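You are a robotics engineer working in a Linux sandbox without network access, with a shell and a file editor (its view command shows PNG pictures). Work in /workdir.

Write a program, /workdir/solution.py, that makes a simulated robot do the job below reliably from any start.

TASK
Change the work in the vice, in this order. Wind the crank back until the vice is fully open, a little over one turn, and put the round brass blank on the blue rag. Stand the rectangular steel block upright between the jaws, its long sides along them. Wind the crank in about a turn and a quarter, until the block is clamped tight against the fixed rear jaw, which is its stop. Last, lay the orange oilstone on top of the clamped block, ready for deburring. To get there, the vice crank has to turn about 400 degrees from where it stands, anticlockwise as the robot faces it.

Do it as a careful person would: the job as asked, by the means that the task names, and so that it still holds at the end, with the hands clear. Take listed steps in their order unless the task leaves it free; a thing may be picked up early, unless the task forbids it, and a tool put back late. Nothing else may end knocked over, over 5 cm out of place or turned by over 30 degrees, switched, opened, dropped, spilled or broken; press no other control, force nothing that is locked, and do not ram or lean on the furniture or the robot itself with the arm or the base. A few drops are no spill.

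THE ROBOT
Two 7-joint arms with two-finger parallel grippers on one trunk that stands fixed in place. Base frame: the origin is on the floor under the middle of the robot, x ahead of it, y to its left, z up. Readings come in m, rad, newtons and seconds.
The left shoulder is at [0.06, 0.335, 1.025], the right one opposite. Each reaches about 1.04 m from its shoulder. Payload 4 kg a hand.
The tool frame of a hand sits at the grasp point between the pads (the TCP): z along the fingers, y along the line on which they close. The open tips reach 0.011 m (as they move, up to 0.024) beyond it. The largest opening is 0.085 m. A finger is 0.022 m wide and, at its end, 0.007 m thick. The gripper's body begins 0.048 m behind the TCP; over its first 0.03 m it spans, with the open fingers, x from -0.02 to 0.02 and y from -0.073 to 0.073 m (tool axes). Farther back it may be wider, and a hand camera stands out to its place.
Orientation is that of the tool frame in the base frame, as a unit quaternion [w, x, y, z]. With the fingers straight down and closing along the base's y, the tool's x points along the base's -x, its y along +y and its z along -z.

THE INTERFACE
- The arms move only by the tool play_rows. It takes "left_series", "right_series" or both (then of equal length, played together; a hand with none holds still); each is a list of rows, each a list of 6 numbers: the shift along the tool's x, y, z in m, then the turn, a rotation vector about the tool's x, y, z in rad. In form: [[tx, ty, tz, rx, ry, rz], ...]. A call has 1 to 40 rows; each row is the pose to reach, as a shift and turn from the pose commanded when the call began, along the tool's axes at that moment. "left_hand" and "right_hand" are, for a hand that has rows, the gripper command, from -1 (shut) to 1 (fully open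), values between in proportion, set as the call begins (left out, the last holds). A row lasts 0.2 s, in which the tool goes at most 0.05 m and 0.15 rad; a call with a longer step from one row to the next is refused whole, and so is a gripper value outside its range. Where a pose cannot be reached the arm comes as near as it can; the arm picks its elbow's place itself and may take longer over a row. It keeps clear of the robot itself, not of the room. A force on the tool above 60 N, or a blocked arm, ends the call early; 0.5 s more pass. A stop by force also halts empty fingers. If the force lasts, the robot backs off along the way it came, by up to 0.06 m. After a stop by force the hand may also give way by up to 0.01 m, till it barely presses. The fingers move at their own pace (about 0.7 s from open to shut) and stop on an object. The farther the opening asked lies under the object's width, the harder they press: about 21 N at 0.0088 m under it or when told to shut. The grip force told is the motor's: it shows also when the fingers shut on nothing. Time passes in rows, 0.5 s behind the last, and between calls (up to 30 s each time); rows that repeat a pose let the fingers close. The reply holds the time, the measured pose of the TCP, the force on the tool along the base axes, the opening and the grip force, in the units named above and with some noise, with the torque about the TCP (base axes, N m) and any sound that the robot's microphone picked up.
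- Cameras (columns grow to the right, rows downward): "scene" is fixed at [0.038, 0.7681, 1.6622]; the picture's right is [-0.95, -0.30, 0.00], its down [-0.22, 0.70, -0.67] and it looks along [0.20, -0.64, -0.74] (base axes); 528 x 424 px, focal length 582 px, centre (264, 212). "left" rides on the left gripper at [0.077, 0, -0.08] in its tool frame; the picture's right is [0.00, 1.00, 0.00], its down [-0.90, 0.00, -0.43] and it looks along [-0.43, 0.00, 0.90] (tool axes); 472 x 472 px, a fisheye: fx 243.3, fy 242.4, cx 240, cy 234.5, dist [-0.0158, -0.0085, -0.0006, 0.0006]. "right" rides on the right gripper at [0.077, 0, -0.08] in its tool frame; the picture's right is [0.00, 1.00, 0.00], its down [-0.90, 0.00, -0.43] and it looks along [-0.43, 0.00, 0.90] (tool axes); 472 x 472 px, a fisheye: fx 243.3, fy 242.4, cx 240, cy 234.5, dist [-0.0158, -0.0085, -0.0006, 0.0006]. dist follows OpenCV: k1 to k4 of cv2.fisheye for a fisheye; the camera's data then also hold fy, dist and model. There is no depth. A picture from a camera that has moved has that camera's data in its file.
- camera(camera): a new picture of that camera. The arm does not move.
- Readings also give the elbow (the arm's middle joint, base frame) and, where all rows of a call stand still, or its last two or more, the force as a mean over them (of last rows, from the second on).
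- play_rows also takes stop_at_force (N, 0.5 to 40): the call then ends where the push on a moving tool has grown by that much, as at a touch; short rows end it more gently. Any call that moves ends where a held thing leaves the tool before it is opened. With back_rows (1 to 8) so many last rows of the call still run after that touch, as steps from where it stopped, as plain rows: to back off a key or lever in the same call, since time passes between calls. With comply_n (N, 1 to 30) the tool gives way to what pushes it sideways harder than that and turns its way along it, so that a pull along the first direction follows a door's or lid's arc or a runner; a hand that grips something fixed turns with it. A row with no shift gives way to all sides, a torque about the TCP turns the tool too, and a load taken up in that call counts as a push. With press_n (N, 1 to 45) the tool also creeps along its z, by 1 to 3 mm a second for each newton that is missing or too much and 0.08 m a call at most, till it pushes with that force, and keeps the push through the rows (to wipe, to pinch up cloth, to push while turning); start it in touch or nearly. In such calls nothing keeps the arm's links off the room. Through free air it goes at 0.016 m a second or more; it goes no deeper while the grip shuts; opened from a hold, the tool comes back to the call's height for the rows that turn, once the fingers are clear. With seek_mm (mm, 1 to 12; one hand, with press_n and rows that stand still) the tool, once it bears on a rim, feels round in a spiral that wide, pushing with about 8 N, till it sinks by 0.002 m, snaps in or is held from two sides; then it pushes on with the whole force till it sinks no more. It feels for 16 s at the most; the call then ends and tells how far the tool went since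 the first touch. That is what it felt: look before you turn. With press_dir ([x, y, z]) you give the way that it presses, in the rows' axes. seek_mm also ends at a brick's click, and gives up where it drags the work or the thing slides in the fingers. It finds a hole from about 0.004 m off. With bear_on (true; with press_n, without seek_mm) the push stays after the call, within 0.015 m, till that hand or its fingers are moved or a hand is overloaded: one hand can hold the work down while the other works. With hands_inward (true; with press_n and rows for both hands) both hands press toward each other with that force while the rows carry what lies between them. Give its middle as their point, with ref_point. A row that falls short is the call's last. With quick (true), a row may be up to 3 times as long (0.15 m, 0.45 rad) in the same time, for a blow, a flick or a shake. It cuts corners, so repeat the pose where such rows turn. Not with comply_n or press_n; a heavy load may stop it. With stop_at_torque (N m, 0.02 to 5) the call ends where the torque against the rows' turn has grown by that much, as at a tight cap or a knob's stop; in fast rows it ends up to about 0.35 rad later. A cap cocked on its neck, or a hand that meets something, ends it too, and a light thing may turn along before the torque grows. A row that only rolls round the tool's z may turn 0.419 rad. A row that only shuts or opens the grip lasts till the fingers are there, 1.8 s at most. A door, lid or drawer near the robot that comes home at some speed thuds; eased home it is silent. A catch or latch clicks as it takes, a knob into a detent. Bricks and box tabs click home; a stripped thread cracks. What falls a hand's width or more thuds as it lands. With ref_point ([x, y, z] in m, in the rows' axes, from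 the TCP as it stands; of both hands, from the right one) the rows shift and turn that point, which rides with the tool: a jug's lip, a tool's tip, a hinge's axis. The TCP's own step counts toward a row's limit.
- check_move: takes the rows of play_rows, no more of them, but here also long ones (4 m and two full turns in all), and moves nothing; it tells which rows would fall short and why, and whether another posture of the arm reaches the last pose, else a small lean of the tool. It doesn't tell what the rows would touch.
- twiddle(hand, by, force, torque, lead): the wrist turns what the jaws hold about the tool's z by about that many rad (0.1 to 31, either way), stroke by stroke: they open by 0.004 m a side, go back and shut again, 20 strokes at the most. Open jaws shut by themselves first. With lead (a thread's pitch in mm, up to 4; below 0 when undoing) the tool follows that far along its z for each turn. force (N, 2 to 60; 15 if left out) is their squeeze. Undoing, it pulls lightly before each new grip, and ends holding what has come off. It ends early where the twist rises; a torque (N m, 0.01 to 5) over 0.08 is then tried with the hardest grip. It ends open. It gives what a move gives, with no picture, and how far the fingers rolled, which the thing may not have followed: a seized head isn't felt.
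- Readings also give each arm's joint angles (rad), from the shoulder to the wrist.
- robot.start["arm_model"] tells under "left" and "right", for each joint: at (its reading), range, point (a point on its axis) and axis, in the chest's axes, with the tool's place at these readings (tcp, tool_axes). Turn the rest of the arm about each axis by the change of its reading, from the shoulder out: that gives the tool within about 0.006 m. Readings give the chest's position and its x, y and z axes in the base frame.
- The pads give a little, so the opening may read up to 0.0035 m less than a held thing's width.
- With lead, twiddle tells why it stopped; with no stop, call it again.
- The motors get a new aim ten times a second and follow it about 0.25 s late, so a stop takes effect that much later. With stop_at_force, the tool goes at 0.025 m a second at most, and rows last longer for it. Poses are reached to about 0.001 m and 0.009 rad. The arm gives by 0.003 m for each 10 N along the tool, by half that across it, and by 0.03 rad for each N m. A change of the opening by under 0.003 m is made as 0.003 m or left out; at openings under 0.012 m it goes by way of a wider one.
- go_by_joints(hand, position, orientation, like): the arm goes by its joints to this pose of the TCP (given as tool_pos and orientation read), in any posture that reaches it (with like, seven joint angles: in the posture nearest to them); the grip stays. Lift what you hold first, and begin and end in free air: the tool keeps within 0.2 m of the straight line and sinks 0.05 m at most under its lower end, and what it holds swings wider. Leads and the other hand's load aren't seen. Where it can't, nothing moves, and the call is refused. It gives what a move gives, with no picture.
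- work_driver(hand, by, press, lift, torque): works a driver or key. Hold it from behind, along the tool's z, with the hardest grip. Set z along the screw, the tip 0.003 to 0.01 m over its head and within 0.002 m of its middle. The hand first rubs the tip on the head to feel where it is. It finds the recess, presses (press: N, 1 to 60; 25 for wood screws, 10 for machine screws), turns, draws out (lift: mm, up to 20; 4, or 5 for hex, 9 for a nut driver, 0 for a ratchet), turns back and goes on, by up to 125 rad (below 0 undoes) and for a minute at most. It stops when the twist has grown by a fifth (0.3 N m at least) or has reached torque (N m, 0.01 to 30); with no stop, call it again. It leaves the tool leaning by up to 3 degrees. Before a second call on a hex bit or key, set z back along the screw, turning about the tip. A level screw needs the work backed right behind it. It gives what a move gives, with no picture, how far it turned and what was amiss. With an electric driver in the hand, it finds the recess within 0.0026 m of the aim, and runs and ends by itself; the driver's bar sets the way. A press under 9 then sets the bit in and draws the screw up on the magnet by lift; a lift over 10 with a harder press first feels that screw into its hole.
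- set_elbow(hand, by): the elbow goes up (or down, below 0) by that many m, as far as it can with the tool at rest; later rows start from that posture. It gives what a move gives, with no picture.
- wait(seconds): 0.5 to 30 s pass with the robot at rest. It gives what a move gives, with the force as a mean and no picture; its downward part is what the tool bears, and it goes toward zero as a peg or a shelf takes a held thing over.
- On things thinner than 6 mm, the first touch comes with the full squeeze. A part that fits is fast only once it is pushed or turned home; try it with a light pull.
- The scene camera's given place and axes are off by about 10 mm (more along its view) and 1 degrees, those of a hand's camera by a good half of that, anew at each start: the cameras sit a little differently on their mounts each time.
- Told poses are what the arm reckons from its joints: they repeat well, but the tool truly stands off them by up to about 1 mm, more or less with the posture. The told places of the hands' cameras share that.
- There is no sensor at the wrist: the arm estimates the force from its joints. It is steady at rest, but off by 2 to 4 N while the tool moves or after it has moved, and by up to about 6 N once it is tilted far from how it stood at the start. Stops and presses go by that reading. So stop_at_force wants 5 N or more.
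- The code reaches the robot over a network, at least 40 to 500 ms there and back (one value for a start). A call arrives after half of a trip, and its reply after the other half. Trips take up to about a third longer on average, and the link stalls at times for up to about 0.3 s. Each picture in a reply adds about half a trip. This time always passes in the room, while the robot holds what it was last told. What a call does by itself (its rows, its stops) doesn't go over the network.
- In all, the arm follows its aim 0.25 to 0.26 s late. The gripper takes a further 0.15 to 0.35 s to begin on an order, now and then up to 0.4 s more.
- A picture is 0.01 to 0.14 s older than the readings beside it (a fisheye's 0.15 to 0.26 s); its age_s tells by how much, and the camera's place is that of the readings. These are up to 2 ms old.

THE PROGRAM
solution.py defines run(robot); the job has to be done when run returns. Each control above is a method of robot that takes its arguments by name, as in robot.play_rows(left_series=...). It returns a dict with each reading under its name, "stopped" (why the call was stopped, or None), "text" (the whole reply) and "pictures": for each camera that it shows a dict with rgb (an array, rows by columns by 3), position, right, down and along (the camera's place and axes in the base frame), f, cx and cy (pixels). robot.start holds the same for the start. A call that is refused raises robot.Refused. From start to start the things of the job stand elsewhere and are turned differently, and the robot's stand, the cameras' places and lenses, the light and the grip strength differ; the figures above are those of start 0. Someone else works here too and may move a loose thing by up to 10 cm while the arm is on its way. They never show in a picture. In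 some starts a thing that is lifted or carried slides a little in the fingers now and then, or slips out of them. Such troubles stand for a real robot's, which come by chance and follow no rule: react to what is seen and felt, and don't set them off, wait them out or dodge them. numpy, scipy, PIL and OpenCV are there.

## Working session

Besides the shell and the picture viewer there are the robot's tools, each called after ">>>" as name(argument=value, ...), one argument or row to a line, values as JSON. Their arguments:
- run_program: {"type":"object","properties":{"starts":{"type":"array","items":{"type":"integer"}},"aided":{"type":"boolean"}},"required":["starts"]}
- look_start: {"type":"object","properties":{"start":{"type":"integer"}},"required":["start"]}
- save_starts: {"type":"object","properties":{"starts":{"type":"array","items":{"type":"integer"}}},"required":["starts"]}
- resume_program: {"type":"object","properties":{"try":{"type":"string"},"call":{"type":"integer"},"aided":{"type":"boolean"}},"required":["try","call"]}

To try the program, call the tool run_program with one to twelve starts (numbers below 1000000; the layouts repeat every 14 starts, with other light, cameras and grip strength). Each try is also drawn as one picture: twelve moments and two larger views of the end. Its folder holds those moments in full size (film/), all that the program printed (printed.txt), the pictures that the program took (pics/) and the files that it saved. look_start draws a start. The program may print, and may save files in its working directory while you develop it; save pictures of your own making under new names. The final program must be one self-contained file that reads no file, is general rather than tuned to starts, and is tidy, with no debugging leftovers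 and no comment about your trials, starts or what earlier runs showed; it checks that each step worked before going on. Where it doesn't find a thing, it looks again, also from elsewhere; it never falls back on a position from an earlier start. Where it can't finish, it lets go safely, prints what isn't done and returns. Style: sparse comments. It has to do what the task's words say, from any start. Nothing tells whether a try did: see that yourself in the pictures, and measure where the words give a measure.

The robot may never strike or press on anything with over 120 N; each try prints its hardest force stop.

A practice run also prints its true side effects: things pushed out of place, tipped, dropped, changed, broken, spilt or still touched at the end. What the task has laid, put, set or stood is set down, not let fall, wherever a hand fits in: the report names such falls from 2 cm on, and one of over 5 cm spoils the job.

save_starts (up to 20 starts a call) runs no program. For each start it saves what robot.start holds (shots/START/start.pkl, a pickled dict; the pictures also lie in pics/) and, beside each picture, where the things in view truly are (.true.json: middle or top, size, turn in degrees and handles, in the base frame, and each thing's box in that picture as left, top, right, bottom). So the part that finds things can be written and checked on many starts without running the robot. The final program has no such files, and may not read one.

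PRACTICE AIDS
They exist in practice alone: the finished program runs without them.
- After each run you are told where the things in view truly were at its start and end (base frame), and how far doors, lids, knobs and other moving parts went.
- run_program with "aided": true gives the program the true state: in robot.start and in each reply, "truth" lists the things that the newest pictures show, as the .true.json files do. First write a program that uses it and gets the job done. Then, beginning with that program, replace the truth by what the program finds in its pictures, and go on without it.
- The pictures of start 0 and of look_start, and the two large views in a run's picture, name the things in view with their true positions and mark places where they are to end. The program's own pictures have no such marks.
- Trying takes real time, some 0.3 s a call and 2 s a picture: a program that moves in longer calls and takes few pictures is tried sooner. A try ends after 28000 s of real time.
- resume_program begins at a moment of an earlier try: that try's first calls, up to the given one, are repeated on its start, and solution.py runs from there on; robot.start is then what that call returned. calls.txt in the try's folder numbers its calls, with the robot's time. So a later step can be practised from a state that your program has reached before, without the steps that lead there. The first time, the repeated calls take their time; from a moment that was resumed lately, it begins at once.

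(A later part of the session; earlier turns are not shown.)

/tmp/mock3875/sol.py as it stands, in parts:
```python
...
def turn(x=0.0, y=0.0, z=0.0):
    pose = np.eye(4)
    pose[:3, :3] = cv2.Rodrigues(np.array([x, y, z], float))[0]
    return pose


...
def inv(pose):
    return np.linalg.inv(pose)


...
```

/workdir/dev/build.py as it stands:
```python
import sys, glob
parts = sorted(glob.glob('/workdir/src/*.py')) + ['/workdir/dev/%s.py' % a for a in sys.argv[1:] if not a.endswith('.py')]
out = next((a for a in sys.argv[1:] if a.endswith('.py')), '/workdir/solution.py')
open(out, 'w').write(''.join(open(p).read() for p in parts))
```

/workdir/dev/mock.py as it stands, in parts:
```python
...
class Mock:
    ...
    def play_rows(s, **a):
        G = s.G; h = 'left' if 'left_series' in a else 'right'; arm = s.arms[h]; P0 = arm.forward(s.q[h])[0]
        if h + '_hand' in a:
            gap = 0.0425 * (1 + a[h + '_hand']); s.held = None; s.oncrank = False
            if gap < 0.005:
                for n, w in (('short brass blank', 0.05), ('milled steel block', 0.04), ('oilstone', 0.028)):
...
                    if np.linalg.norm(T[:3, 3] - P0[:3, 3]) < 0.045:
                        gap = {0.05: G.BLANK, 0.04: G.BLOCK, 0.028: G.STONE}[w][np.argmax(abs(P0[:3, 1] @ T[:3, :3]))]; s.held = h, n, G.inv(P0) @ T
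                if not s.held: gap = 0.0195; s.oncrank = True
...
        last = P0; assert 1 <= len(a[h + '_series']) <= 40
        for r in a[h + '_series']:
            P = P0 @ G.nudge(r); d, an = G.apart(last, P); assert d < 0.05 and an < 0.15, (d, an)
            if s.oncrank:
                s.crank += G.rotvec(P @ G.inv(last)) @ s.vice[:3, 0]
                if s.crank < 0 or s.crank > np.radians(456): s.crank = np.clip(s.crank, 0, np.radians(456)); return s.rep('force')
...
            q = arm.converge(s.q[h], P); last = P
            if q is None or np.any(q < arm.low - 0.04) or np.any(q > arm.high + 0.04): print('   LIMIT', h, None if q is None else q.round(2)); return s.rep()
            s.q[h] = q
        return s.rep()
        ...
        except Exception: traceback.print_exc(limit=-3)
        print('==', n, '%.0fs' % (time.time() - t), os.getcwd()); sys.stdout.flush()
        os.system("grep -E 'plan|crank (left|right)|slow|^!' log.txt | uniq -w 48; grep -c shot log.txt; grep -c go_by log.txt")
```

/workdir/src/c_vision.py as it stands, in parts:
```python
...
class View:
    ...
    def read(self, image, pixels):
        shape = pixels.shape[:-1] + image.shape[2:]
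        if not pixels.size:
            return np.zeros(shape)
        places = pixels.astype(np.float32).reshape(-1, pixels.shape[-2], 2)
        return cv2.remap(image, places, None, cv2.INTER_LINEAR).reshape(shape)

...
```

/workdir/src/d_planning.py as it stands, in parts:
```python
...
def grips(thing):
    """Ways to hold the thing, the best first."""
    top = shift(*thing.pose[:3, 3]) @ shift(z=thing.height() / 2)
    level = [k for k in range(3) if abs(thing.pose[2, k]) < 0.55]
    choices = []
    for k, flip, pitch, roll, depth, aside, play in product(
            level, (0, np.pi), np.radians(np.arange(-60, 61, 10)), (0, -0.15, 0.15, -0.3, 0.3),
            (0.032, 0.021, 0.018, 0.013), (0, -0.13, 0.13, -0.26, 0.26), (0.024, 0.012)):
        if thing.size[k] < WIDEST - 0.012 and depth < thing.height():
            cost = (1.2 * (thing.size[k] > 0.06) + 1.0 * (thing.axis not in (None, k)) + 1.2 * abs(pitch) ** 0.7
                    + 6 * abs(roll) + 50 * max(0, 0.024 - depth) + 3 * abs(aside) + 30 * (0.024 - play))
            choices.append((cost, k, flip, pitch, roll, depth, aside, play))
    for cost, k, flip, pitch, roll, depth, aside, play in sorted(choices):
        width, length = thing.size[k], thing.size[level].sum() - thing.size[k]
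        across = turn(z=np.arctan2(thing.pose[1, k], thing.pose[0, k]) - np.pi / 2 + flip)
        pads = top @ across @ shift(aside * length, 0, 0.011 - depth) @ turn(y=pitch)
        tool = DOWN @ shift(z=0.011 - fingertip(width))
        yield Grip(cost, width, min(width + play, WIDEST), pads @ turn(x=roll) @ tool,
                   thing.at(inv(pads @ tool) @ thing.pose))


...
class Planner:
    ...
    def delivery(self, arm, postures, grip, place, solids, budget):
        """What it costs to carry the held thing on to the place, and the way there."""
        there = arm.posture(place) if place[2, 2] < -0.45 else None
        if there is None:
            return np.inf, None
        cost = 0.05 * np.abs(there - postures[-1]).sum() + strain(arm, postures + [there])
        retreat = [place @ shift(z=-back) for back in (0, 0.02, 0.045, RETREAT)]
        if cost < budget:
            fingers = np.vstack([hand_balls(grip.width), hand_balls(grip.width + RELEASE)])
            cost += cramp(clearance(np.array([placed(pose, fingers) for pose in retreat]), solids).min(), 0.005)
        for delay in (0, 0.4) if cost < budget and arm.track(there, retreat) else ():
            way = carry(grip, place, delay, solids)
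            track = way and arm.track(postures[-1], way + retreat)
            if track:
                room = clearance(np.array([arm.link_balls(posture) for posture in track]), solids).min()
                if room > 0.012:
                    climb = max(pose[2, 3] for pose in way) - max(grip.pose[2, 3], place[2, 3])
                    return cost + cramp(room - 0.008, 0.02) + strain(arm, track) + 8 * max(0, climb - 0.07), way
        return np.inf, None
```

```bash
    note(self.count, self.state["clock"], control.replace("play_rows", ""), brief, *(("p", self.state[hand + "_tool_pos"], "F", self.state[hand + "_wrist_force"], "gap", self.gap(hand), self.state[hand + "_grip_force"]) if hand else ()),
         "crank %s" % TRUE.get("vice crank", {}).get("now") if TRUE else "", (reply["stopped"] or "")[:70], str(extra)[:200] if extra else "")
    return reply


def init(self, robot):
    self.count = 0
    absorb(robot.start)
    _init(self, robot)


def view(self, picture, camera, body):
    _view(self, picture, camera, body)
    stack = [f.name for f in traceback.extract_stack() if f.name not in ("view", "picture", "wrapped", "<listcomp>", "<genexpr>", "<module>", "run", "look", "look_at")]
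    pickle.dump(dict(pic=picture, cam=camera, tool=self.tool, gap=self.gap, truth=dict(TRUE), tag=stack[-4:], call=body.count, mounts=body.mounts, scene=dict(vars(JOB[0].scene))), open("shot%03d.pkl" % SHOTS[0], "wb"))
    note("   shot", SHOTS[0], camera, stack[-3:])
    SHOTS[0] += 1


JOB, _job = [], Job.__init__


def job(self, robot):
    JOB.append(self)
    _job(self, robot)


Body.call, Body.__init__, View.__init__, Job.__init__ = call, init, view, job


def told(scene, name, thing):
    local = inv(scene.vice) @ thing.pose
    out = "%s yaw %.0f zz %.2f" % ((local[:3, 3] * 1e3).round().astype(int).tolist(), np.degrees(heading(local)), local[2, 2])
    t = TRUE.get(LONG[name])
    if t:
        out += " ERR %s %.1f" % (((thing.pose[:3, 3] - t["centre"]) @ scene.vice[:3, :3] * 1e3).round(1).tolist(), np.degrees(wrap(heading(thing.pose) - np.radians(t["yaw"]), np.pi)))
    return out


def trace(cls, names):
    for name in [n for n in names if hasattr(cls, n)]:
        def wrapped(self, *a, _f=getattr(cls, name), _n=name, **k):
            t = time.process_time()
            label = [x if isinstance(x, (str, int)) else round(x, 2) for x in a if isinstance(x, (str, int, float))]
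            if cls is Job:
                note(">", _n, *label)
            try:
                out = _f(self, *a, **k)
            except Trouble as e:
                note("!", _n, e)
                raise
            except Exception:
                note("!!", traceback.format_exc(limit=-4))
                raise
            t = "%.1fs" % (time.process_time() - t)
            if _n in ("transfer", "onward"):
                note("   plan", *(out and (out.hand, out.grip.width, "open", round(out.grip.opening, 3), "tilt", np.round(np.degrees(np.arccos([-out.grip.pose[2, 2] * .99999, -out.place[2, 2] * .99999]))),
                     "dz", round(out.grip.pose[2, 3] - self.scene.things[a[1]].pose[2, 3], 4), "way", len(out.way), "cost %.2f" % out.grip.cost) or (None,)), t)
            elif _n == "stroke":
                note("   angle %.1f" % np.degrees(self.scene.crank), "tool z", (self.body.pose(a[0])[:3, 2] @ self.scene.vice[:3, :3]).round(2))
            elif _n == "sight":
                rated = out and hasattr(self, "rate") and self.rate(a[0], a[1], out)
                note("   sight", a[0], len(a[1]), out and told(self.scene, a[0], out), rated and "m %.0f e %.2f t %.2f" % (rated.merit, rated.edges, rated.tint), t)
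            elif _n == "in_hand":
                note("   in_hand", "kept" if out is a[2] else "%s pitch %.1f" % (((out.pose - a[2].pose)[:3, 3] * 1e3).round(1).tolist(), np.degrees(rotvec(out.pose @ inv(a[2].pose))[1])), told(self.scene, a[0], out.at(a[1].tool @ out.pose)), t)
            elif _n in ("spot_vice", "measure_vice") and cls is Eyes:
                j = TRUE.get("vice jaws")
                e = inv(shift(j["top"][0], j["top"][1], 0.86) @ turn(z=np.radians(j["yaw"] + 90))) @ self.scene.vice if j and out else None
                note("  ", _n, out, out and self.scene.vice[:3, 3].round(4), "" if e is None else "ERR %s %.2f" % ((e[:3, 3] * 1e3).round(1).tolist(), np.degrees(heading(e))), t)
            elif _n == "read_crank" and cls is Eyes:
                note("   read_crank", out, "%.1f" % np.degrees(self.scene.crank), t)
            elif _n == "find_rag":
                note("   find_rag", out, out and self.scene.rag.round(3), TRUE.get("blue rag", {}).get("centre"), t)
            elif _n in ("crank_hand", "rag_around", "unmoved", "lower", "admits", "in_place"):
                note("  ", _n, bool(out) if _n == "admits" else out, t)
            elif cls is not Job and float(t[:-1]) > 1.5:
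                note("   slow", _n, t)
            return out
        setattr(cls, name, wrapped)


trace(Job, ("survey", "search", "read_crank", "locate", "wind", "stroke", "clamp", "hover", "take", "convey", "set_down", "lower", "put_back", "let_go", "bring", "check", "in_place"))
trace(Planner, ("transfer", "onward", "admits", "crank_hand", "route", "viewpoint"))
trace(Eyes, ("spot_vice", "measure_vice", "read_crank", "find_rag", "rag_around", "sight", "in_hand", "unmoved"))
EOF
python3 - <<'EOF'
p='/workdir/dev/mock.py'; s=open(p).read()
s=s.replace("s.th[s.held[1]].update(centre=","s.th[s.held[1]].update(pose=T.tolist(), centre=")
s=s.replace("T = G.shift(*s.th[n]['centre']) @ G.turn(z=np.radians(s.th[n]['yaw']))","T = np.array(s.th[n]['pose']) if 'pose' in s.th[n] else G.shift(*s.th[n]['centre']) @ G.turn(z=np.radians(s.th[n]['yaw']))")
s=s.replace("gap = 0.07 if 'block' in n and abs(T[:3, 0] @ P0[:3, 1]) > 0.7 else w; s.held","gap = {0.05: G.BLANK, 0.04: G.BLOCK, 0.028: G.STONE}[w][np.argmax(abs(P0[:3, 1] @ T[:3, :3]))]; s.held")
s=s.replace("            s.st[h + '_finger_gap'] = gap\n","            s.st[h + '_finger_gap'] = gap; s.st[h + '_grip_force'] = 21 * (a[h + '_hand'] < -0.9)\n")
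s=s.replace("np.radians(440)","np.radians(456)")
s=s.replace("            q = arm.converge(s.q[h], P); last = P\n","""            if s.held and 'stop_at_force' in a:
                name = s.held[1].split()[-1].replace('oil', ''); T = P @ s.held[2]; L = G.inv(s.vice) @ T
                floor = (0.105 if name == 'stone' else 0.045) if np.hypot(*L[:2, 3]) < 0.04 else 0.003 * (name == 'blank')
                if L[2, 3] - G.SHAPES[name].at(T).height() / 2 < floor - 0.001: return s.rep('force')
            q = arm.converge(s.q[h], P); last = P
""")
open(p,'w').write(s)
EOF
export OMP_NUM_THREADS=1 OPENBLAS_NUM_THREADS=1; cd dev; (python3 mock.py 0 1 2 3 4 5 6 > /tmp/o0 2>&1 & python3 mock.py 7 8 9 10 11 12 13 > /tmp/o1 2>&1; wait); cat /tmp/o0 /tmp/o1
```

```text
Could not yet put the blank on the rag: Can't pickle <class 'sol.Solid'>: import of module 'sol' failed
Could not yet put the blank on the rag: Can't pickle <class 'sol.Solid'>: import of module 'sol' failed
Could not yet put the blank on the rag: Can't pickle <class 'sol.Solid'>: import of module 'sol' failed
Could not yet put the blank on the rag: Can't pickle <class 'sol.Solid'>: import of module 'sol' failed
Could not yet put the blank on the rag: Can't pickle <class 'sol.Solid'>: import of module 'sol' failed
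Could not yet put the blank on the rag: Can't pickle <class 'sol.Solid'>: import of module 'sol' failed
Could not yet put the blank on the rag: Can't pickle <class 'sol.Solid'>: import of module 'sol' failed
Could not yet put the blank on the rag: Can't pickle <class 'sol.Solid'>: import of module 'sol' failed
Could not yet put the blank on the rag: Can't pickle <class 'sol.Solid'>: import of module 'sol' failed
Could not yet put the blank on the rag: Can't pickle <class 'sol.Solid'>: import of module 'sol' failed
Could not yet put the blank on the rag: Can't pickle <class 'sol.Solid'>: import of module 'sol' failed
Could not yet put the blank on the rag: Can't pickle <class 'sol.Solid'>: import of module 'sol' failed
Could not yet put the blank on the rag: Can't pickle <class 'sol.Solid'>: import of module 'sol' failed
Could not yet put the blank on the rag: Can't pickle <class 'sol.Solid'>: import of module 'sol' failed
Not done: put the blank on the rag; stand the block between the jaws; clamp the block; lay the oilstone on the block; check the finished work
== 0 10s /tmp/mock3875
   plan left 0.05 open 0.074 tilt [0. 0.] dz 0.0096 way 17 cost 0.00 1.4s
!! Traceback (most recent call last):
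    view = self.look(plan.hand, over)
!! Traceback (most recent call last):
    view = self.look(plan.hand, over)
!! Traceback (most recent call last):
42
62
Could not yet put the blank on the rag: Can't pickle <class 'sol.Solid'>: import of module 'sol' failed
Could not yet put the blank on the rag: Can't pickle <class 'sol.Solid'>: import of module 'sol' failed
Could not yet put the blank on the rag: Can't pickle <class 'sol.Solid'>: import of module 'sol' failed
Could not yet put the blank on the rag: Can't pickle <class 'sol.Solid'>: import of module 'sol' failed
Could not yet put the blank on the rag: Can't pickle <class 'sol.Solid'>: import of module 'sol' failed
Could not yet put the blank on the rag: Can't pickle <class 'sol.Solid'>: import of module 'sol' failed
Could not yet put the blank on the rag: Can't pickle <class 'sol.Solid'>: import of module 'sol' failed
Could not yet put the blank on the rag: Can't pickle <class 'sol.Solid'>: import of module 'sol' failed
Could not yet put the blank on the rag: Can't pickle <class 'sol.Solid'>: import of module 'sol' failed
Could not yet put the blank on the rag: Can't pickle <class 'sol.Solid'>: import of module 'sol' failed
Could not yet put the blank on the rag: Can't pickle <class 'sol.Solid'>: import of module 'sol' failed
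Could not yet put the blank on the rag: Can't pickle <class 'sol.Solid'>: import of module 'sol' failed
Could not yet put the blank on the rag: Can't pickle <class 'sol.Solid'>: import of module 'sol' failed
Could not yet put the blank on the rag: Can't pickle <class 'sol.Solid'>: import of module 'sol' failed
Not done: put the blank on the rag; stand the block between the jaws; clamp the block; lay the oilstone on the block; check the finished work
== 1 7s /tmp/mock3875
   plan left 0.05 open 0.074 tilt [0. 0.] dz 0.0096 way 17 cost 0.00 0.2s
!! Traceback (most recent call last):
    view = self.look(plan.hand, over)
!! Traceback (most recent call last):
    view = self.look(plan.hand, over)
!! Traceback (most recent call last):
42
50
Could not yet put the blank on the rag: Can't pickle <class 'sol.Solid'>: import of module 'sol' failed
Could not yet put the blank on the rag: Can't pickle <class 'sol.Solid'>: import of module 'sol' failed
Could not yet put the blank on the rag: Can't pickle <class 'sol.Solid'>: import of module 'sol' failed
Could not yet put the blank on the rag: Can't pickle <class 'sol.Solid'>: import of module 'sol' failed
Could not yet put the blank on the rag: Can't pickle <class 'sol.Solid'>: import of module 'sol' failed
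Could not yet put the blank on the rag: Can't pickle <class 'sol.Solid'>: import of module 'sol' failed
Could not yet put the blank on the rag: Can't pickle <class 'sol.Solid'>: import of module 'sol' failed
Could not yet put the blank on the rag: Can't pickle <class 'sol.Solid'>: import of module 'sol' failed
Could not yet put the blank on the rag: Can't pickle <class 'sol.Solid'>: import of module 'sol' failed
Could not yet put the blank on the rag: Can't pickle <class 'sol.Solid'>: import of module 'sol' failed
Could not yet put the blank on the rag: Can't pickle <class 'sol.Solid'>: import of module 'sol' failed
Could not yet put the blank on the rag: Can't pickle <class 'sol.Solid'>: import of module 'sol' failed
Could not yet put the blank on the rag: Can't pickle <class 'sol.Solid'>: import of module 'sol' failed
Could not yet put the blank on the rag: Can't pickle <class 'sol.Solid'>: import of module 'sol' failed
Not done: put the blank on the rag; stand the block between the jaws; clamp the block; lay the oilstone on the block; check the finished work
== 2 7s /tmp/mock3875
   plan right 0.05 open 0.074 tilt [0. 0.] dz 0.0096 way 17 cost 0.00 0.2s
!! Traceback (most recent call last):
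    view = self.look(plan.hand, over)
!! Traceback (most recent call last):
    view = self.look(plan.hand, over)
!! Traceback (most recent call last):
42
48
Could not yet put the blank on the rag: Can't pickle <class 'sol.Solid'>: import of module 'sol' failed
Could not yet put the blank on the rag: Can't pickle <class 'sol.Solid'>: import of module 'sol' failed
Could not yet put the blank on the rag: Can't pickle <class 'sol.Solid'>: import of module 'sol' failed
Could not yet put the blank on the rag: Can't pickle <class 'sol.Solid'>: import of module 'sol' failed
Could not yet put the blank on the rag: Can't pickle <class 'sol.Solid'>: import of module 'sol' failed
Could not yet put the blank on the rag: Can't pickle <class 'sol.Solid'>: import of module 'sol' failed
Could not yet put the blank on the rag: Can't pickle <class 'sol.Solid'>: import of module 'sol' failed
Could not yet put the blank on the rag: Can't pickle <class 'sol.Solid'>: import of module 'sol' failed
Could not yet put the blank on the rag: Can't pickle <class 'sol.Solid'>: import of module 'sol' failed
Could not yet put the blank on the rag: Can't pickle <class 'sol.Solid'>: import of module 'sol' failed
Could not yet put the blank on the rag: Can't pickle <class 'sol.Solid'>: import of module 'sol' failed
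Could not yet put the blank on the rag: Can't pickle <class 'sol.Solid'>: import of module 'sol' failed
Could not yet put the blank on the rag: Can't pickle <class 'sol.Solid'>: import of module 'sol' failed
Could not yet put the blank on the rag: Can't pickle <class 'sol.Solid'>: import of module 'sol' failed
Not done: put the blank on the rag; stand the block between the jaws; clamp the block; lay the oilstone on the block; check the finished work
== 3 7s /tmp/mock3875
   plan right 0.05 open 0.074 tilt [0. 0.] dz 0.0096 way 17 cost 0.00 0.2s
!! Traceback (most recent call last):
    view = self.look(plan.hand, over)
!! Traceback (most recent call last):
    view = self.look(plan.hand, over)
!! Traceback (most recent call last):
42
48
Could not yet put the blank on the rag: Can't pickle <class 'sol.Solid'>: import of module 'sol' failed
Could not yet put the blank on the rag: Can't pickle <class 'sol.Solid'>: import of module 'sol' failed
Could not yet put the blank on the rag: Can't pickle <class 'sol.Solid'>: import of module 'sol' failed
Could not yet put the blank on the rag: Can't pickle <class 'sol.Solid'>: import of module 'sol' failed
Could not yet put the blank on the rag: Can't pickle <class 'sol.Solid'>: import of module 'sol' failed
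Could not yet put the blank on the rag: Can't pickle <class 'sol.Solid'>: import of module 'sol' failed
Could not yet put the blank on the rag: Can't pickle <class 'sol.Solid'>: import of module 'sol' failed
Could not yet put the blank on the rag: Can't pickle <class 'sol.Solid'>: import of module 'sol' failed
Could not yet put the blank on the rag: Can't pickle <class 'sol.Solid'>: import of module 'sol' failed
Could not yet put the blank on the rag: Can't pickle <class 'sol.Solid'>: import of module 'sol' failed
Could not yet put the blank on the rag: Can't pickle <class 'sol.Solid'>: import of module 'sol' failed
Could not yet put the blank on the rag: Can't pickle <class 'sol.Solid'>: import of module 'sol' failed
Could not yet put the blank on the rag: Can't pickle <class 'sol.Solid'>: import of module 'sol' failed
Could not yet put the blank on the rag: Can't pickle <class 'sol.Solid'>: import of module 'sol' failed
Not done: put the blank on the rag; stand the block between the jaws; clamp the block; lay the oilstone on the block; check the finished work
== 4 7s /tmp/mock3875
   plan left 0.05 open 0.074 tilt [0. 0.] dz 0.0096 way 17 cost 0.00 0.2s
!! Traceback (most recent call last):
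    view = self.look(plan.hand, over)
!! Traceback (most recent call last):
    view = self.look(plan.hand, over)
!! Traceback (most recent call last):
42
56
Could not yet put the blank on the rag: Can't pickle <class 'sol.Solid'>: import of module 'sol' failed
Could not yet put the blank on the rag: Can't pickle <class 'sol.Solid'>: import of module 'sol' failed
Could not yet put the blank on the rag: Can't pickle <class 'sol.Solid'>: import of module 'sol' failed
Could not yet put the blank on the rag: Can't pickle <class 'sol.Solid'>: import of module 'sol' failed
Could not yet put the blank on the rag: Can't pickle <class 'sol.Solid'>: import of module 'sol' failed
Could not yet put the blank on the rag: Can't pickle <class 'sol.Solid'>: import of module 'sol' failed
Could not yet put the blank on the rag: Can't pickle <class 'sol.Solid'>: import of module 'sol' failed
Could not yet put the blank on the rag: Can't pickle <class 'sol.Solid'>: import of module 'sol' failed
Could not yet put the blank on the rag: Can't pickle <class 'sol.Solid'>: import of module 'sol' failed
Could not yet put the blank on the rag: Can't pickle <class 'sol.Solid'>: import of module 'sol' failed
Could not yet put the blank on the rag: Can't pickle <class 'sol.Solid'>: import of module 'sol' failed
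Could not yet put the blank on the rag: Can't pickle <class 'sol.Solid'>: import of module 'sol' failed
Could not yet put the blank on the rag: Can't pickle <class 'sol.Solid'>: import of module 'sol' failed
Could not yet put the blank on the rag: Can't pickle <class 'sol.Solid'>: import of module 'sol' failed
Not done: put the blank on the rag; stand the block between the jaws; clamp the block; lay the oilstone on the block; check the finished work
== 5 6s /tmp/mock3875
   plan left 0.05 open 0.074 tilt [0. 0.] dz 0.0096 way 17 cost 0.00 0.2s
!! Traceback (most recent call last):
    view = self.look(plan.hand, over)
!! Traceback (most recent call last):
    view = self.look(plan.hand, over)
!! Traceback (most recent call last):
42
53
Could not yet put the blank on the rag: Can't pickle <class 'sol.Solid'>: import of module 'sol' failed
Could not yet put the blank on the rag: Can't pickle <class 'sol.Solid'>: import of module 'sol' failed
Could not yet put the blank on the rag: Can't pickle <class 'sol.Solid'>: import of module 'sol' failed
Could not yet put the blank on the rag: Can't pickle <class 'sol.Solid'>: import of module 'sol' failed
Could not yet put the blank on the rag: Can't pickle <class 'sol.Solid'>: import of module 'sol' failed
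Could not yet put the blank on the rag: Can't pickle <class 'sol.Solid'>: import of module 'sol' failed
Could not yet put the blank on the rag: Can't pickle <class 'sol.Solid'>: import of module 'sol' failed
Could not yet put the blank on the rag: Can't pickle <class 'sol.Solid'>: import of module 'sol' failed
Could not yet put the blank on the rag: Can't pickle <class 'sol.Solid'>: import of module 'sol' failed
Could not yet put the blank on the rag: Can't pickle <class 'sol.Solid'>: import of module 'sol' failed
Could not yet put the blank on the rag: Can't pickle <class 'sol.Solid'>: import of module 'sol' failed
Could not yet put the blank on the rag: Can't pickle <class 'sol.Solid'>: import of module 'sol' failed
Could not yet put the blank on the rag: Can't pickle <class 'sol.Solid'>: import of module 'sol' failed
Could not yet put the blank on the rag: Can't pickle <class 'sol.Solid'>: import of module 'sol' failed
Not done: put the blank on the rag; stand the block between the jaws; clamp the block; lay the oilstone on the block; check the finished work
== 6 7s /tmp/mock3875
   plan left 0.05 open 0.074 tilt [0. 0.] dz 0.0096 way 17 cost 0.00 0.2s
!! Traceback (most recent call last):
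    view = self.look(plan.hand, over)
!! Traceback (most recent call last):
    view = self.look(plan.hand, over)
!! Traceback (most recent call last):
42
51
Could not yet put the blank on the rag: Can't pickle <class 'sol.Solid'>: import of module 'sol' failed
Could not yet put the blank on the rag: Can't pickle <class 'sol.Solid'>: import of module 'sol' failed
Could not yet put the blank on the rag: Can't pickle <class 'sol.Solid'>: import of module 'sol' failed
Could not yet put the blank on the rag: Can't pickle <class 'sol.Solid'>: import of module 'sol' failed
Could not yet put the blank on the rag: Can't pickle <class 'sol.Solid'>: import of module 'sol' failed
Could not yet put the blank on the rag: Can't pickle <class 'sol.Solid'>: import of module 'sol' failed
Could not yet put the blank on the rag: Can't pickle <class 'sol.Solid'>: import of module 'sol' failed
Could not yet put the blank on the rag: Can't pickle <class 'sol.Solid'>: import of module 'sol' failed
Could not yet put the blank on the rag: Can't pickle <class 'sol.Solid'>: import of module 'sol' failed
Could not yet put the blank on the rag: Can't pickle <class 'sol.Solid'>: import of module 'sol' failed
Could not yet put the blank on the rag: Can't pickle <class 'sol.Solid'>: import of module 'sol' failed
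Could not yet put the blank on the rag: Can't pickle <class 'sol.Solid'>: import of module 'sol' failed
Could not yet put the blank on the rag: Can't pickle <class 'sol.Solid'>: import of module 'sol' failed
Could not yet put the blank on the rag: Can't pickle <class 'sol.Solid'>: import of module 'sol' failed
Not done: put the blank on the rag; stand the block between the jaws; clamp the block; lay the oilstone on the block; check the finished work
== 7 7s /tmp/mock3876
   plan left 0.05 open 0.074 tilt [0. 0.] dz 0.0096 way 17 cost 0.00 0.2s
!! Traceback (most recent call last):
    view = self.look(plan.hand, over)
!! Traceback (most recent call last):
    view = self.look(plan.hand, over)
!! Traceback (most recent call last):
42
48
Could not yet put the blank on the rag: Can't pickle <class 'sol.Solid'>: import of module 'sol' failed
Could not yet put the blank on the rag: Can't pickle <class 'sol.Solid'>: import of module 'sol' failed
Could not yet put the blank on the rag: Can't pickle <class 'sol.Solid'>: import of module 'sol' failed
Could not yet put the blank on the rag: Can't pickle <class 'sol.Solid'>: import of module 'sol' failed
Could not yet put the blank on the rag: Can't pickle <class 'sol.Solid'>: import of module 'sol' failed
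Could not yet put the blank on the rag: Can't pickle <class 'sol.Solid'>: import of module 'sol' failed
Could not yet put the blank on the rag: Can't pickle <class 'sol.Solid'>: import of module 'sol' failed
Could not yet put the blank on the rag: Can't pickle <class 'sol.Solid'>: import of module 'sol' failed
Could not yet put the blank on the rag: Can't pickle <class 'sol.Solid'>: import of module 'sol' failed
Could not yet put the blank on the rag: Can't pickle <class 'sol.Solid'>: import of module 'sol' failed
Could not yet put the blank on the rag: Can't pickle <class 'sol.Solid'>: import of module 'sol' failed
Could not yet put the blank on the rag: Can't pickle <class 'sol.Solid'>: import of module 'sol' failed
Could not yet put the blank on the rag: Can't pickle <class 'sol.Solid'>: import of module 'sol' failed
Could not yet put the blank on the rag: Can't pickle <class 'sol.Solid'>: import of module 'sol' failed
Not done: put the blank on the rag; stand the block between the jaws; clamp the block; lay the oilstone on the block; check the finished work
== 8 8s /tmp/mock3876
   plan left 0.05 open 0.074 tilt [0. 0.] dz 0.0096 way 17 cost 0.00 0.2s
!! Traceback (most recent call last):
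    view = self.look(plan.hand, over)
!! Traceback (most recent call last):
    view = self.look(plan.hand, over)
!! Traceback (most recent call last):
42
63
Could not yet put the blank on the rag: Can't pickle <class 'sol.Solid'>: import of module 'sol' failed
Could not yet put the blank on the rag: Can't pickle <class 'sol.Solid'>: import of module 'sol' failed
Could not yet put the blank on the rag: Can't pickle <class 'sol.Solid'>: import of module 'sol' failed
Could not yet put the blank on the rag: Can't pickle <class 'sol.Solid'>: import of module 'sol' failed
Could not yet put the blank on the rag: Can't pickle <class 'sol.Solid'>: import of module 'sol' failed
Could not yet put the blank on the rag: Can't pickle <class 'sol.Solid'>: import of module 'sol' failed
Could not yet put the blank on the rag: Can't pickle <class 'sol.Solid'>: import of module 'sol' failed
Could not yet put the blank on the rag: Can't pickle <class 'sol.Solid'>: import of module 'sol' failed
Could not yet put the blank on the rag: Can't pickle <class 'sol.Solid'>: import of module 'sol' failed
Could not yet put the blank on the rag: Can't pickle <class 'sol.Solid'>: import of module 'sol' failed
Could not yet put the blank on the rag: Can't pickle <class 'sol.Solid'>: import of module 'sol' failed
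Could not yet put the blank on the rag: Can't pickle <class 'sol.Solid'>: import of module 'sol' failed
Could not yet put the blank on the rag: Can't pickle <class 'sol.Solid'>: import of module 'sol' failed
Could not yet put the blank on the rag: Can't pickle <class 'sol.Solid'>: import of module 'sol' failed
Not done: put the blank on the rag; stand the block between the jaws; clamp the block; lay the oilstone on the block; check the finished work
== 9 7s /tmp/mock3876
   plan right 0.05 open 0.074 tilt [0. 0.] dz 0.0096 way 17 cost 0.00 0.2s
!! Traceback (most recent call last):
    view = self.look(plan.hand, over)
!! Traceback (most recent call last):
    view = self.look(plan.hand, over)
!! Traceback (most recent call last):
42
46
Could not yet put the blank on the rag: Can't pickle <class 'sol.Solid'>: import of module 'sol' failed
Could not yet put the blank on the rag: Can't pickle <class 'sol.Solid'>: import of module 'sol' failed
Could not yet put the blank on the rag: Can't pickle <class 'sol.Solid'>: import of module 'sol' failed
Could not yet put the blank on the rag: Can't pickle <class 'sol.Solid'>: import of module 'sol' failed
Could not yet put the blank on the rag: Can't pickle <class 'sol.Solid'>: import of module 'sol' failed
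Could not yet put the blank on the rag: Can't pickle <class 'sol.Solid'>: import of module 'sol' failed
Could not yet put the blank on the rag: Can't pickle <class 'sol.Solid'>: import of module 'sol' failed
Could not yet put the blank on the rag: Can't pickle <class 'sol.Solid'>: import of module 'sol' failed
Could not yet put the blank on the rag: Can't pickle <class 'sol.Solid'>: import of module 'sol' failed
Could not yet put the blank on the rag: Can't pickle <class 'sol.Solid'>: import of module 'sol' failed
Could not yet put the blank on the rag: Can't pickle <class 'sol.Solid'>: import of module 'sol' failed
Could not yet put the blank on the rag: Can't pickle <class 'sol.Solid'>: import of module 'sol' failed
Could not yet put the blank on the rag: Can't pickle <class 'sol.Solid'>: import of module 'sol' failed
Could not yet put the blank on the rag: Can't pickle <class 'sol.Solid'>: import of module 'sol' failed
Not done: put the blank on the rag; stand the block between the jaws; clamp the block; lay the oilstone on the block; check the finished work
== 10 7s /tmp/mock3876
   plan right 0.05 open 0.074 tilt [0. 0.] dz 0.0096 way 17 cost 0.00 0.2s
!! Traceback (most recent call last):
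    view = self.look(plan.hand, over)
!! Traceback (most recent call last):
    view = self.look(plan.hand, over)
!! Traceback (most recent call last):
42
49
Could not yet put the blank on the rag: Can't pickle <class 'sol.Solid'>: import of module 'sol' failed
Could not yet put the blank on the rag: Can't pickle <class 'sol.Solid'>: import of module 'sol' failed
Could not yet put the blank on the rag: Can't pickle <class 'sol.Solid'>: import of module 'sol' failed
Could not yet put the blank on the rag: Can't pickle <class 'sol.Solid'>: import of module 'sol' failed
Could not yet put the blank on the rag: Can't pickle <class 'sol.Solid'>: import of module 'sol' failed
Could not yet put the blank on the rag: Can't pickle <class 'sol.Solid'>: import of module 'sol' failed
Could not yet put the blank on the rag: Can't pickle <class 'sol.Solid'>: import of module 'sol' failed
Could not yet put the blank on the rag: Can't pickle <class 'sol.Solid'>: import of module 'sol' failed
Could not yet put the blank on the rag: Can't pickle <class 'sol.Solid'>: import of module 'sol' failed
Could not yet put the blank on the rag: Can't pickle <class 'sol.Solid'>: import of module 'sol' failed
Could not yet put the blank on the rag: Can't pickle <class 'sol.Solid'>: import of module 'sol' failed
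Could not yet put the blank on the rag: Can't pickle <class 'sol.Solid'>: import of module 'sol' failed
Could not yet put the blank on the rag: Can't pickle <class 'sol.Solid'>: import of module 'sol' failed
Could not yet put the blank on the rag: Can't pickle <class 'sol.Solid'>: import of module 'sol' failed
Not done: put the blank on the rag; stand the block between the jaws; clamp the block; lay the oilstone on the block; check the finished work
== 11 9s /tmp/mock3876
   plan left 0.05 open 0.074 tilt [0. 0.] dz 0.0096 way 17 cost 0.00 0.2s
!! Traceback (most recent call last):
    view = self.look(plan.hand, over)
!! Traceback (most recent call last):
    view = self.look(plan.hand, over)
!! Traceback (most recent call last):
42
65
Could not yet put the blank on the rag: Can't pickle <class 'sol.Solid'>: import of module 'sol' failed
Could not yet put the blank on the rag: Can't pickle <class 'sol.Solid'>: import of module 'sol' failed
Could not yet put the blank on the rag: Can't pickle <class 'sol.Solid'>: import of module 'sol' failed
Could not yet put the blank on the rag: Can't pickle <class 'sol.Solid'>: import of module 'sol' failed
Could not yet put the blank on the rag: Can't pickle <class 'sol.Solid'>: import of module 'sol' failed
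Could not yet put the blank on the rag: Can't pickle <class 'sol.Solid'>: import of module 'sol' failed
Could not yet put the blank on the rag: Can't pickle <class 'sol.Solid'>: import of module 'sol' failed
Could not yet put the blank on the rag: Can't pickle <class 'sol.Solid'>: import of module 'sol' failed
Could not yet put the blank on the rag: Can't pickle <class 'sol.Solid'>: import of module 'sol' failed
Could not yet put the blank on the rag: Can't pickle <class 'sol.Solid'>: import of module 'sol' failed
Could not yet put the blank on the rag: Can't pickle <class 'sol.Solid'>: import of module 'sol' failed
Could not yet put the blank on the rag: Can't pickle <class 'sol.Solid'>: import of module 'sol' failed
Could not yet put the blank on the rag: Can't pickle <class 'sol.Solid'>: import of module 'sol' failed
Could not yet put the blank on the rag: Can't pickle <class 'sol.Solid'>: import of module 'sol' failed
Not done: put the blank on the rag; stand the block between the jaws; clamp the block; lay the oilstone on the block; check the finished work
== 12 7s /tmp/mock3876
   plan left 0.05 open 0.074 tilt [0. 0.] dz 0.0096 way 17 cost 0.00 0.2s
!! Traceback (most recent call last):
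    view = self.look(plan.hand, over)
!! Traceback (most recent call last):
    view = self.look(plan.hand, over)
!! Traceback (most recent call last):
42
48
Could not yet put the blank on the rag: Can't pickle <class 'sol.Solid'>: import of module 'sol' failed
Could not yet put the blank on the rag: Can't pickle <class 'sol.Solid'>: import of module 'sol' failed
Could not yet put the blank on the rag: Can't pickle <class 'sol.Solid'>: import of module 'sol' failed
Could not yet put the blank on the rag: Can't pickle <class 'sol.Solid'>: import of module 'sol' failed
Could not yet put the blank on the rag: Can't pickle <class 'sol.Solid'>: import of module 'sol' failed
Could not yet put the blank on the rag: Can't pickle <class 'sol.Solid'>: import of module 'sol' failed
Could not yet put the blank on the rag: Can't pickle <class 'sol.Solid'>: import of module 'sol' failed
Could not yet put the blank on the rag: Can't pickle <class 'sol.Solid'>: import of module 'sol' failed
Could not yet put the blank on the rag: Can't pickle <class 'sol.Solid'>: import of module 'sol' failed
Could not yet put the blank on the rag: Can't pickle <class 'sol.Solid'>: import of module 'sol' failed
Could not yet put the blank on the rag: Can't pickle <class 'sol.Solid'>: import of module 'sol' failed
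Could not yet put the blank on the rag: Can't pickle <class 'sol.Solid'>: import of module 'sol' failed
Could not yet put the blank on the rag: Can't pickle <class 'sol.Solid'>: import of module 'sol' failed
Could not yet put the blank on the rag: Can't pickle <class 'sol.Solid'>: import of module 'sol' failed
Not done: put the blank on the rag; stand the block between the jaws; clamp the block; lay the oilstone on the block; check the finished work
== 13 7s /tmp/mock3876
   plan left 0.05 open 0.074 tilt [10. 10.] dz 0.0094 way 17 cost 0.35 0.2s
!! Traceback (most recent call last):
    view = self.look(plan.hand, over)
!! Traceback (most recent call last):
    view = self.look(plan.hand, over)
!! Traceback (most recent call last):
42
48
```

```bash
cd /workdir/dev && sed -i 's/scene=dict(vars(JOB\[0\].scene)))/scene={**vars(JOB[0].scene), "things": {n: t.pose for n, t in JOB[0].scene.things.items()}})/' log.py && export OMP_NUM_THREADS=1 OPENBLAS_NUM_THREADS=1; python3 - <<'EOF'
p='/workdir/dev/mock.py'; s=open(p).read()
a=s.index("        print('==', n")
s=s[:a]+'''        L = open('log.txt').read().split('\\n'); plans = []
        for l in L:
            if l.startswith(('   plan', '!')) and l[:52] not in plans: plans.append(l[:52])
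        print('==', n, '%.0fs' % (time.time() - t), *[p.strip().replace('plan ', '').replace('open ', '').replace('tilt ', '') + ' |' for p in plans[:6]], flush=True)
'''
open(p,'w').write(s)
EOF
(python3 mock.py 0 1 2 3 4 5 6 > /tmp/o0 2>&1 & python3 mock.py 7 8 9 10 11 12 13 > /tmp/o1 2>&1; wait); cat /tmp/o0 /tmp/o1 | uniq | grep -v '^Done' | cut -c1-260 | head -40
```

```text
== 0 17s left 0.05 0.074 [0. 0.] dz 0.0096 | right 0.04 0.064 [10. 10.] dz 0.04 | right 0.028 0.052 [0. 0.] dz 0.023 |
== 1 11s left 0.05 0.074 [0. 0.] dz 0.0096 | right 0.04 0.064 [0. 0.] dz 0.0402 | right 0.028 0.052 [0. 0.] dz 0.023 |
== 2 11s right 0.05 0.074 [0. 0.] dz 0.0096 | right 0.04 0.064 [0. 0.] dz 0.0402 | right 0.028 0.052 [0. 0.] dz 0.018 |
== 3 14s right 0.05 0.074 [0. 0.] dz 0.0096 | right 0.04 0.064 [0. 0.] dz 0.0402 | right 0.028 0.052 [22. 20.] dz 0.0 |
Could not yet stand the block between the jaws: the block is not yet in its place
== 4 13s left 0.05 0.074 [0. 0.] dz 0.0096 | right 0.04 0.064 [9. 0.] dz 0.0401 | ! bring the block is not yet in its place | right 0.04 0.064 [0. 9.] dz 0.0429 | right 0.028 0.052 [0. 0.] dz 0.018 |
== 5 11s left 0.05 0.074 [0. 0.] dz 0.0096 | right 0.04 0.064 [0. 0.] dz 0.0402 | right 0.028 0.052 [0. 0.] dz 0.023 | right 0.028 0.04 [0. 0.] dz 0.0185 |
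== 6 11s left 0.05 0.074 [0. 0.] dz 0.0096 | right 0.04 0.064 [10. 10.] dz 0.04 | right 0.028 0.052 [10. 10.] dz 0.0 |
== 7 11s left 0.05 0.074 [0. 0.] dz 0.0096 | left 0.04 0.064 [0. 0.] dz 0.0402 | right 0.028 0.052 [30. 30.] dz 0.0 | right 0.028 0.052 [40. 40.] dz 0.0 |
== 8 11s left 0.05 0.074 [0. 0.] dz 0.0096 | left 0.04 0.064 [0. 0.] dz 0.0402 | right 0.028 0.052 [0. 0.] dz 0.018 |
== 9 11s right 0.05 0.074 [0. 0.] dz 0.0096 | right 0.04 0.064 [0. 0.] dz 0.0402 | right 0.028 0.052 [0. 0.] dz 0.018 |
== 10 14s right 0.05 0.074 [0. 0.] dz 0.0096 | left 0.04 0.064 [30. 30.] dz 0.038 | right 0.028 0.052 [20. 20.] dz 0.0 |
== 11 15s left 0.05 0.074 [0. 0.] dz 0.0096 | left 0.04 0.064 [0. 0.] dz 0.0402 | right 0.028 0.052 [40. 40.] dz 0.0 | right 0.028 0.052 [30. 30.] dz 0.0 |
== 12 11s left 0.05 0.074 [0. 0.] dz 0.0096 | left 0.04 0.064 [0. 0.] dz 0.0402 | left 0.028 0.052 [9. 0.] dz 0.0233 |
== 13 11s left 0.05 0.074 [10. 10.] dz 0.009 | right 0.04 0.064 [10. 10.] dz 0.04 | right 0.028 0.052 [0. 0.] dz 0.018 |
```

```bash
cd /workdir && python3 - <<'EOF'
def edit(p, *pairs):
    s=open(p).read()
    for a,b in pairs:
        assert s.count(a)==1,(p,a,s.count(a)); s=s.replace(a,b)
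    open(p,'w').write(s)
edit('src/d_planning.py',
("(0.032, 0.021, 0.018, 0.013)","(0.032, 0.021, 0.018, 0.016, 0.013)"),
("cost = (1.2 * (thing.size[k] > 0.06)","cost = (1.6 * (thing.size[k] > 0.06)"),
("50 * max(0, 0.024 - depth)","15000 * max(0, 0.024 - depth) ** 2"),
("for pose in retreat]), solids).min(), 0.005)","for pose in retreat]), solids).min(), 0.003)"))
edit('dev/mock.py',("s.held = h, n, G.inv(P0) @ T","H = G.inv(P0) @ T; y = H[:3, np.argmax(abs(H[1, :3]))]; y = y * np.sign(y[1]); H[:3, :3] = G.turn(*np.cross(y, (0, 1, 0)))[:3, :3] @ H[:3, :3]; H[1, 3] = 0; s.held = h, n, H"))
EOF
cat > dev/ed.py <<'EOF'
def edit(p, *pairs):
    p = '/workdir/' + p; s=open(p).read()
    for a,b in pairs:
        assert s.count(a)==1,(p,a,s.count(a)); s=s.replace(a,b)
    open(p,'w').write(s)
EOF
cd dev; export OMP_NUM_THREADS=1 OPENBLAS_NUM_THREADS=1; sed -i 's/l\[:52\]/l[:62]/g' mock.py; (python3 mock.py 0 1 2 3 4 5 6 > /tmp/o0 2>&1 & python3 mock.py 7 8 9 10 11 12 13 > /tmp/o1 2>&1; wait); cat /tmp/o0 /tmp/o1 | uniq | grep -v '^Done' | sed 's/ way[^|]*|/ |/g' | cut -c1-260 | head -40
```

```text
== 0 17s left 0.05 0.074 [10. 10.] dz 0.0204 | left 0.05 0.074 [0. 0.] dz 0.0096 | left 0.04 0.064 [0. 0.] dz 0.0352 | right 0.028 0.04 [0. 0.] dz 0.0155 |
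== 1 10s left 0.05 0.074 [0. 0.] dz 0.0096 | right 0.04 0.064 [0. 0.] dz 0.0352 | right 0.028 0.052 [0. 0.] dz 0.0155 |
== 2 11s right 0.05 0.074 [0. 0.] dz 0.0096 | right 0.04 0.064 [0. 0.] dz 0.0352 | right 0.028 0.052 [0. 0.] dz 0.0155 |
== 3 16s right 0.05 0.074 [0. 0.] dz 0.0096 | right 0.04 0.064 [0. 0.] dz 0.0352 | right 0.028 0.052 [22. 20.] dz 0.0195 |
== 4 13s left 0.05 0.074 [0. 0.] dz 0.0096 | right 0.04 0.064 [9. 0.] dz 0.0351 | right 0.028 0.052 [0. 0.] dz 0.0185 | right 0.028 0.052 [0. 0.] dz 0.0155 |
== 5 11s left 0.05 0.074 [0. 0.] dz 0.0096 | right 0.04 0.064 [0. 0.] dz 0.0352 | right 0.028 0.04 [0. 0.] dz 0.0155 |
== 6 14s left 0.05 0.074 [0. 0.] dz 0.0096 | right 0.04 0.064 [10. 10.] dz 0.037 | right 0.028 0.04 [0. 0.] dz 0.0155 |
== 7 11s left 0.05 0.074 [0. 0.] dz 0.0096 | left 0.04 0.064 [0. 0.] dz 0.0352 | right 0.028 0.052 [60. 60.] dz 0.0117 |
== 8 11s left 0.05 0.074 [0. 0.] dz 0.0096 | left 0.04 0.064 [0. 0.] dz 0.0352 | right 0.028 0.052 [0. 0.] dz 0.0155 |
== 9 10s right 0.05 0.074 [0. 0.] dz 0.0096 | right 0.04 0.064 [0. 0.] dz 0.0352 | right 0.028 0.052 [0. 0.] dz 0.0155 |
== 10 16s right 0.05 0.074 [0. 0.] dz 0.0096 | right 0.07 0.085 [10. 10.] dz 0.0146 | right 0.028 0.052 [20. 20.] dz 0.0177 |
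== 11 16s left 0.05 0.074 [0. 0.] dz 0.0096 | left 0.04 0.064 [0. 0.] dz 0.0352 | right 0.028 0.04 [40. 40.] dz 0.0173 | right 0.028 0.052 [20. 20.] dz 0.0177 |
== 12 12s left 0.05 0.074 [0. 0.] dz 0.0096 | left 0.04 0.064 [0. 0.] dz 0.0352 | left 0.028 0.052 [9. 0.] dz 0.0203 | left 0.028 0.052 [9. 0.] dz 0.0183 |
== 13 13s left 0.05 0.074 [10. 10.] dz 0.0094 | right 0.04 0.064 [10. 10.] dz 0.037 | right 0.028 0.052 [0. 0.] dz 0.0155 |
```

```bash
cd /workdir && python3 dev/build.py log && python3 -c "import ast;ast.parse(open('solution.py').read())"
```

```text
(no output)
```

>>> run_program(
  starts=[14,21],
  aided=true,
)

```text
start 14: the program ran to its end; ended at 534 s after 252 calls; force stops 0; side effects: none; picture: runs/013_start14/film.png
truly, at the start (base frame, m): vice crank middle [0.242, 0.154, 0.907], turned to 399.6 degrees (shut 0.0, open 3312.0); short brass blank middle [0.355, 0.193, 0.925], turned 180.0 degrees; blue rag middle [0.366, 0.43, 0.863], its own corners [[0.259, 0.521, 0.863], [0.279, 0.323, 0.866], [0.475, 0.341, 0.864], [0.458, 0.536, 0.863]], 100% lying open; milled steel block middle [0.352, 0.28, 0.89], turned 79.0 degrees; vice jaws top [0.352, 0.17, 0.905], turned -90.0 degrees; oilstone middle [0.429, 0.069, 0.872], turned 0.0 degrees; vice jaw middle [0.317, 0.17, 0.922], slid to 0.0056 (shut -0.002, open 0.046); gauge lever middle [0.36, 0.676, 1.157], turned to 0.0 degrees (shut 0.0, open 70.0); cleaner lid middle [0.634, 0.44, 1.031], turned to -0.0 degrees (shut 0.0, open 104.0); cleaner start button middle [0.522, 0.378, 0.902], slid to -0.0 (shut 0.0, open 0.004); cleaner stop button middle [0.522, 0.343, 0.902], slid to -0.0 (shut 0.0, open 0.004); cleaner timer middle [0.515, 0.488,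 0.9], turned to -45.0 degrees (shut -45.0, open 45.0); gauge on button middle [0.381, 0.712, 1.093], slid to -0.0 (shut 0.0, open 0.004); cleaner power switch middle [0.517, 0.536, 0.898], turned to -22.0 degrees (shut -22.0, open 22.0); gauge probe middle [0.415, 0.73, 1.055], slid to 0.0 (shut 0.0, open 0.105); gauge zero button middle [0.381, 0.748, 1.093], slid to -0.0 (shut 0.0, open 0.004)
truly, at the end (base frame, m): vice crank middle [0.242, 0.145, 0.885], turned to 457.9 degrees (shut 0.0, open 3312.0); short brass blank middle [0.369, 0.433, 0.882], turned -151.0 degrees; blue rag middle [0.366, 0.43, 0.863], its own corners [[0.259, 0.521, 0.863], [0.279, 0.323, 0.866], [0.475, 0.341, 0.864], [0.458, 0.536, 0.863]], 100% lying open; milled steel block middle [0.355, 0.17, 0.935], turned 90.0 degrees; vice jaws top [0.352, 0.17, 0.905], turned -90.0 degrees; oilstone middle [0.355, 0.171, 0.977], turned -90.0 degrees; gauge lever middle [0.36, 0.676, 1.157], turned to 0.0 degrees (shut 0.0, open 70.0); gauge probe middle [0.415, 0.73, 1.055], slid to 0.0 (shut 0.0, open 0.105)
truly, parts that move: vice crank turns from 0 (shut) to 3312 (open) degrees: 399.6 at the start, 0 to 458 on the way, 457.9 at the end; vice jaw slides from -2 (shut) to 46 (open) mm: 5.6 at the start, 0 to 6.4 on the way, 6.4 at the end; gauge lever turns from 0 (shut) to 70 (open) degrees: 0 at the start, 0 to 0 on the way, 0 at the end; cleaner lid turns from 0 (shut) to 104 (open) degrees: -0 at the start, -0 to -0 on the way, -0 at the end; cleaner start button slides from 0 (shut) to 4 (open) mm: -0 at the start, -0 to -0 on the way, -0 at the end; cleaner stop button slides from 0 (shut) to 4 (open) mm: -0 at the start, -0 to -0 on the way, -0 at the end; cleaner timer turns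 from -45 (shut) to 45 (open) degrees: -45 at the start, -45 to -45 on the way, -45 at the end; gauge on button slides from 0 (shut) to 4 (open) mm: -0 at the start, -0 to -0 on the way, -0 at the end
Done.

start 21: the program ran to its end; ended at 784 s after 345 calls; force stops 0; side effects: none; picture: runs/013_start21/film.png
truly, at the start (base frame, m): vice crank middle [0.292, 0.254, 0.907], turned to 399.6 degrees (shut 0.0, open 3312.0); short brass blank middle [0.405, 0.293, 0.925], turned 180.0 degrees; blue rag middle [0.416, 0.53, 0.863], its own corners [[0.309, 0.621, 0.863], [0.329, 0.423, 0.866], [0.525, 0.441, 0.864], [0.508, 0.636, 0.863]], 100% lying open; milled steel block middle [0.608, 0.338, 0.89], turned 88.0 degrees; vice jaws top [0.402, 0.27, 0.905], turned -90.0 degrees; oilstone middle [0.602, 0.206, 0.872], turned 92.0 degrees; vice jaw middle [0.367, 0.27, 0.922], slid to 0.0056 (shut -0.002, open 0.046); gauge lever middle [0.41, 0.776, 1.157], turned to 0.0 degrees (shut 0.0, open 70.0); cleaner stop button middle [0.572, 0.443, 0.902], slid to -0.0 (shut 0.0, open 0.004); cleaner start button middle [0.572, 0.478, 0.902], slid to -0.0 (shut 0.0, open 0.004); cleaner lid middle [0.684, 0.54, 1.031], turned to -0.0 degrees (shut 0.0, open 104.0); cleaner timer middle [0.565, 0.588, 0.9], turned to -45.0 degrees (shut -45.0, open 45.0); gauge on button middle [0.431, 0.812, 1.093], slid to -0.0 (shut 0.0, open 0.004); cleaner power switch middle [0.567, 0.636, 0.898], turned to -22.0 degrees (shut -22.0, open 22.0)
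truly, at the end (base frame, m): vice crank middle [0.292, 0.245, 0.884], turned to 458.6 degrees (shut 0.0, open 3312.0); short brass blank middle [0.419, 0.534, 0.882], turned -152.0 degrees; blue rag middle [0.416, 0.53, 0.863], its own corners [[0.309, 0.621, 0.863], [0.329, 0.423, 0.866], [0.525, 0.441, 0.864], [0.508, 0.636, 0.863]], 100% lying open; milled steel block middle [0.405, 0.269, 0.935], turned 90.0 degrees; vice jaws top [0.402, 0.27, 0.905], turned -90.0 degrees; oilstone middle [0.406, 0.255, 0.977], turned 90.0 degrees; gauge lever middle [0.41, 0.776, 1.157], turned to 0.0 degrees (shut 0.0, open 70.0); gauge on button middle [0.431, 0.812, 1.093], slid to -0.0 (shut 0.0, open 0.004)
truly, parts that move: vice crank turns from 0 (shut) to 3312 (open) degrees: 399.6 at the start, 0 to 459 on the way, 458.6 at the end; vice jaw slides from -2 (shut) to 46 (open) mm: 5.6 at the start, 0 to 6.4 on the way, 6.4 at the end; gauge lever turns from 0 (shut) to 70 (open) degrees: 0 at the start, 0 to 0 on the way, 0 at the end; cleaner stop button slides from 0 (shut) to 4 (open) mm: -0 at the start, -0 to -0 on the way, -0 at the end; cleaner start button slides from 0 (shut) to 4 (open) mm: -0 at the start, -0 to -0 on the way, -0 at the end; cleaner lid turns from 0 (shut) to 104 (open) degrees: -0 at the start, -0 to -0 on the way, -0 at the end; cleaner timer turns from -45 (shut) to 45 (open) degrees: -45 at the start, -45 to -45 on the way, -45 at the end; gauge on button slides from 0 (shut) to 4 (open) mm: -0 at the start, -0 to -0 on the way, -0 at the end
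Could not yet clamp the block: the crank is still slack
Done.
```

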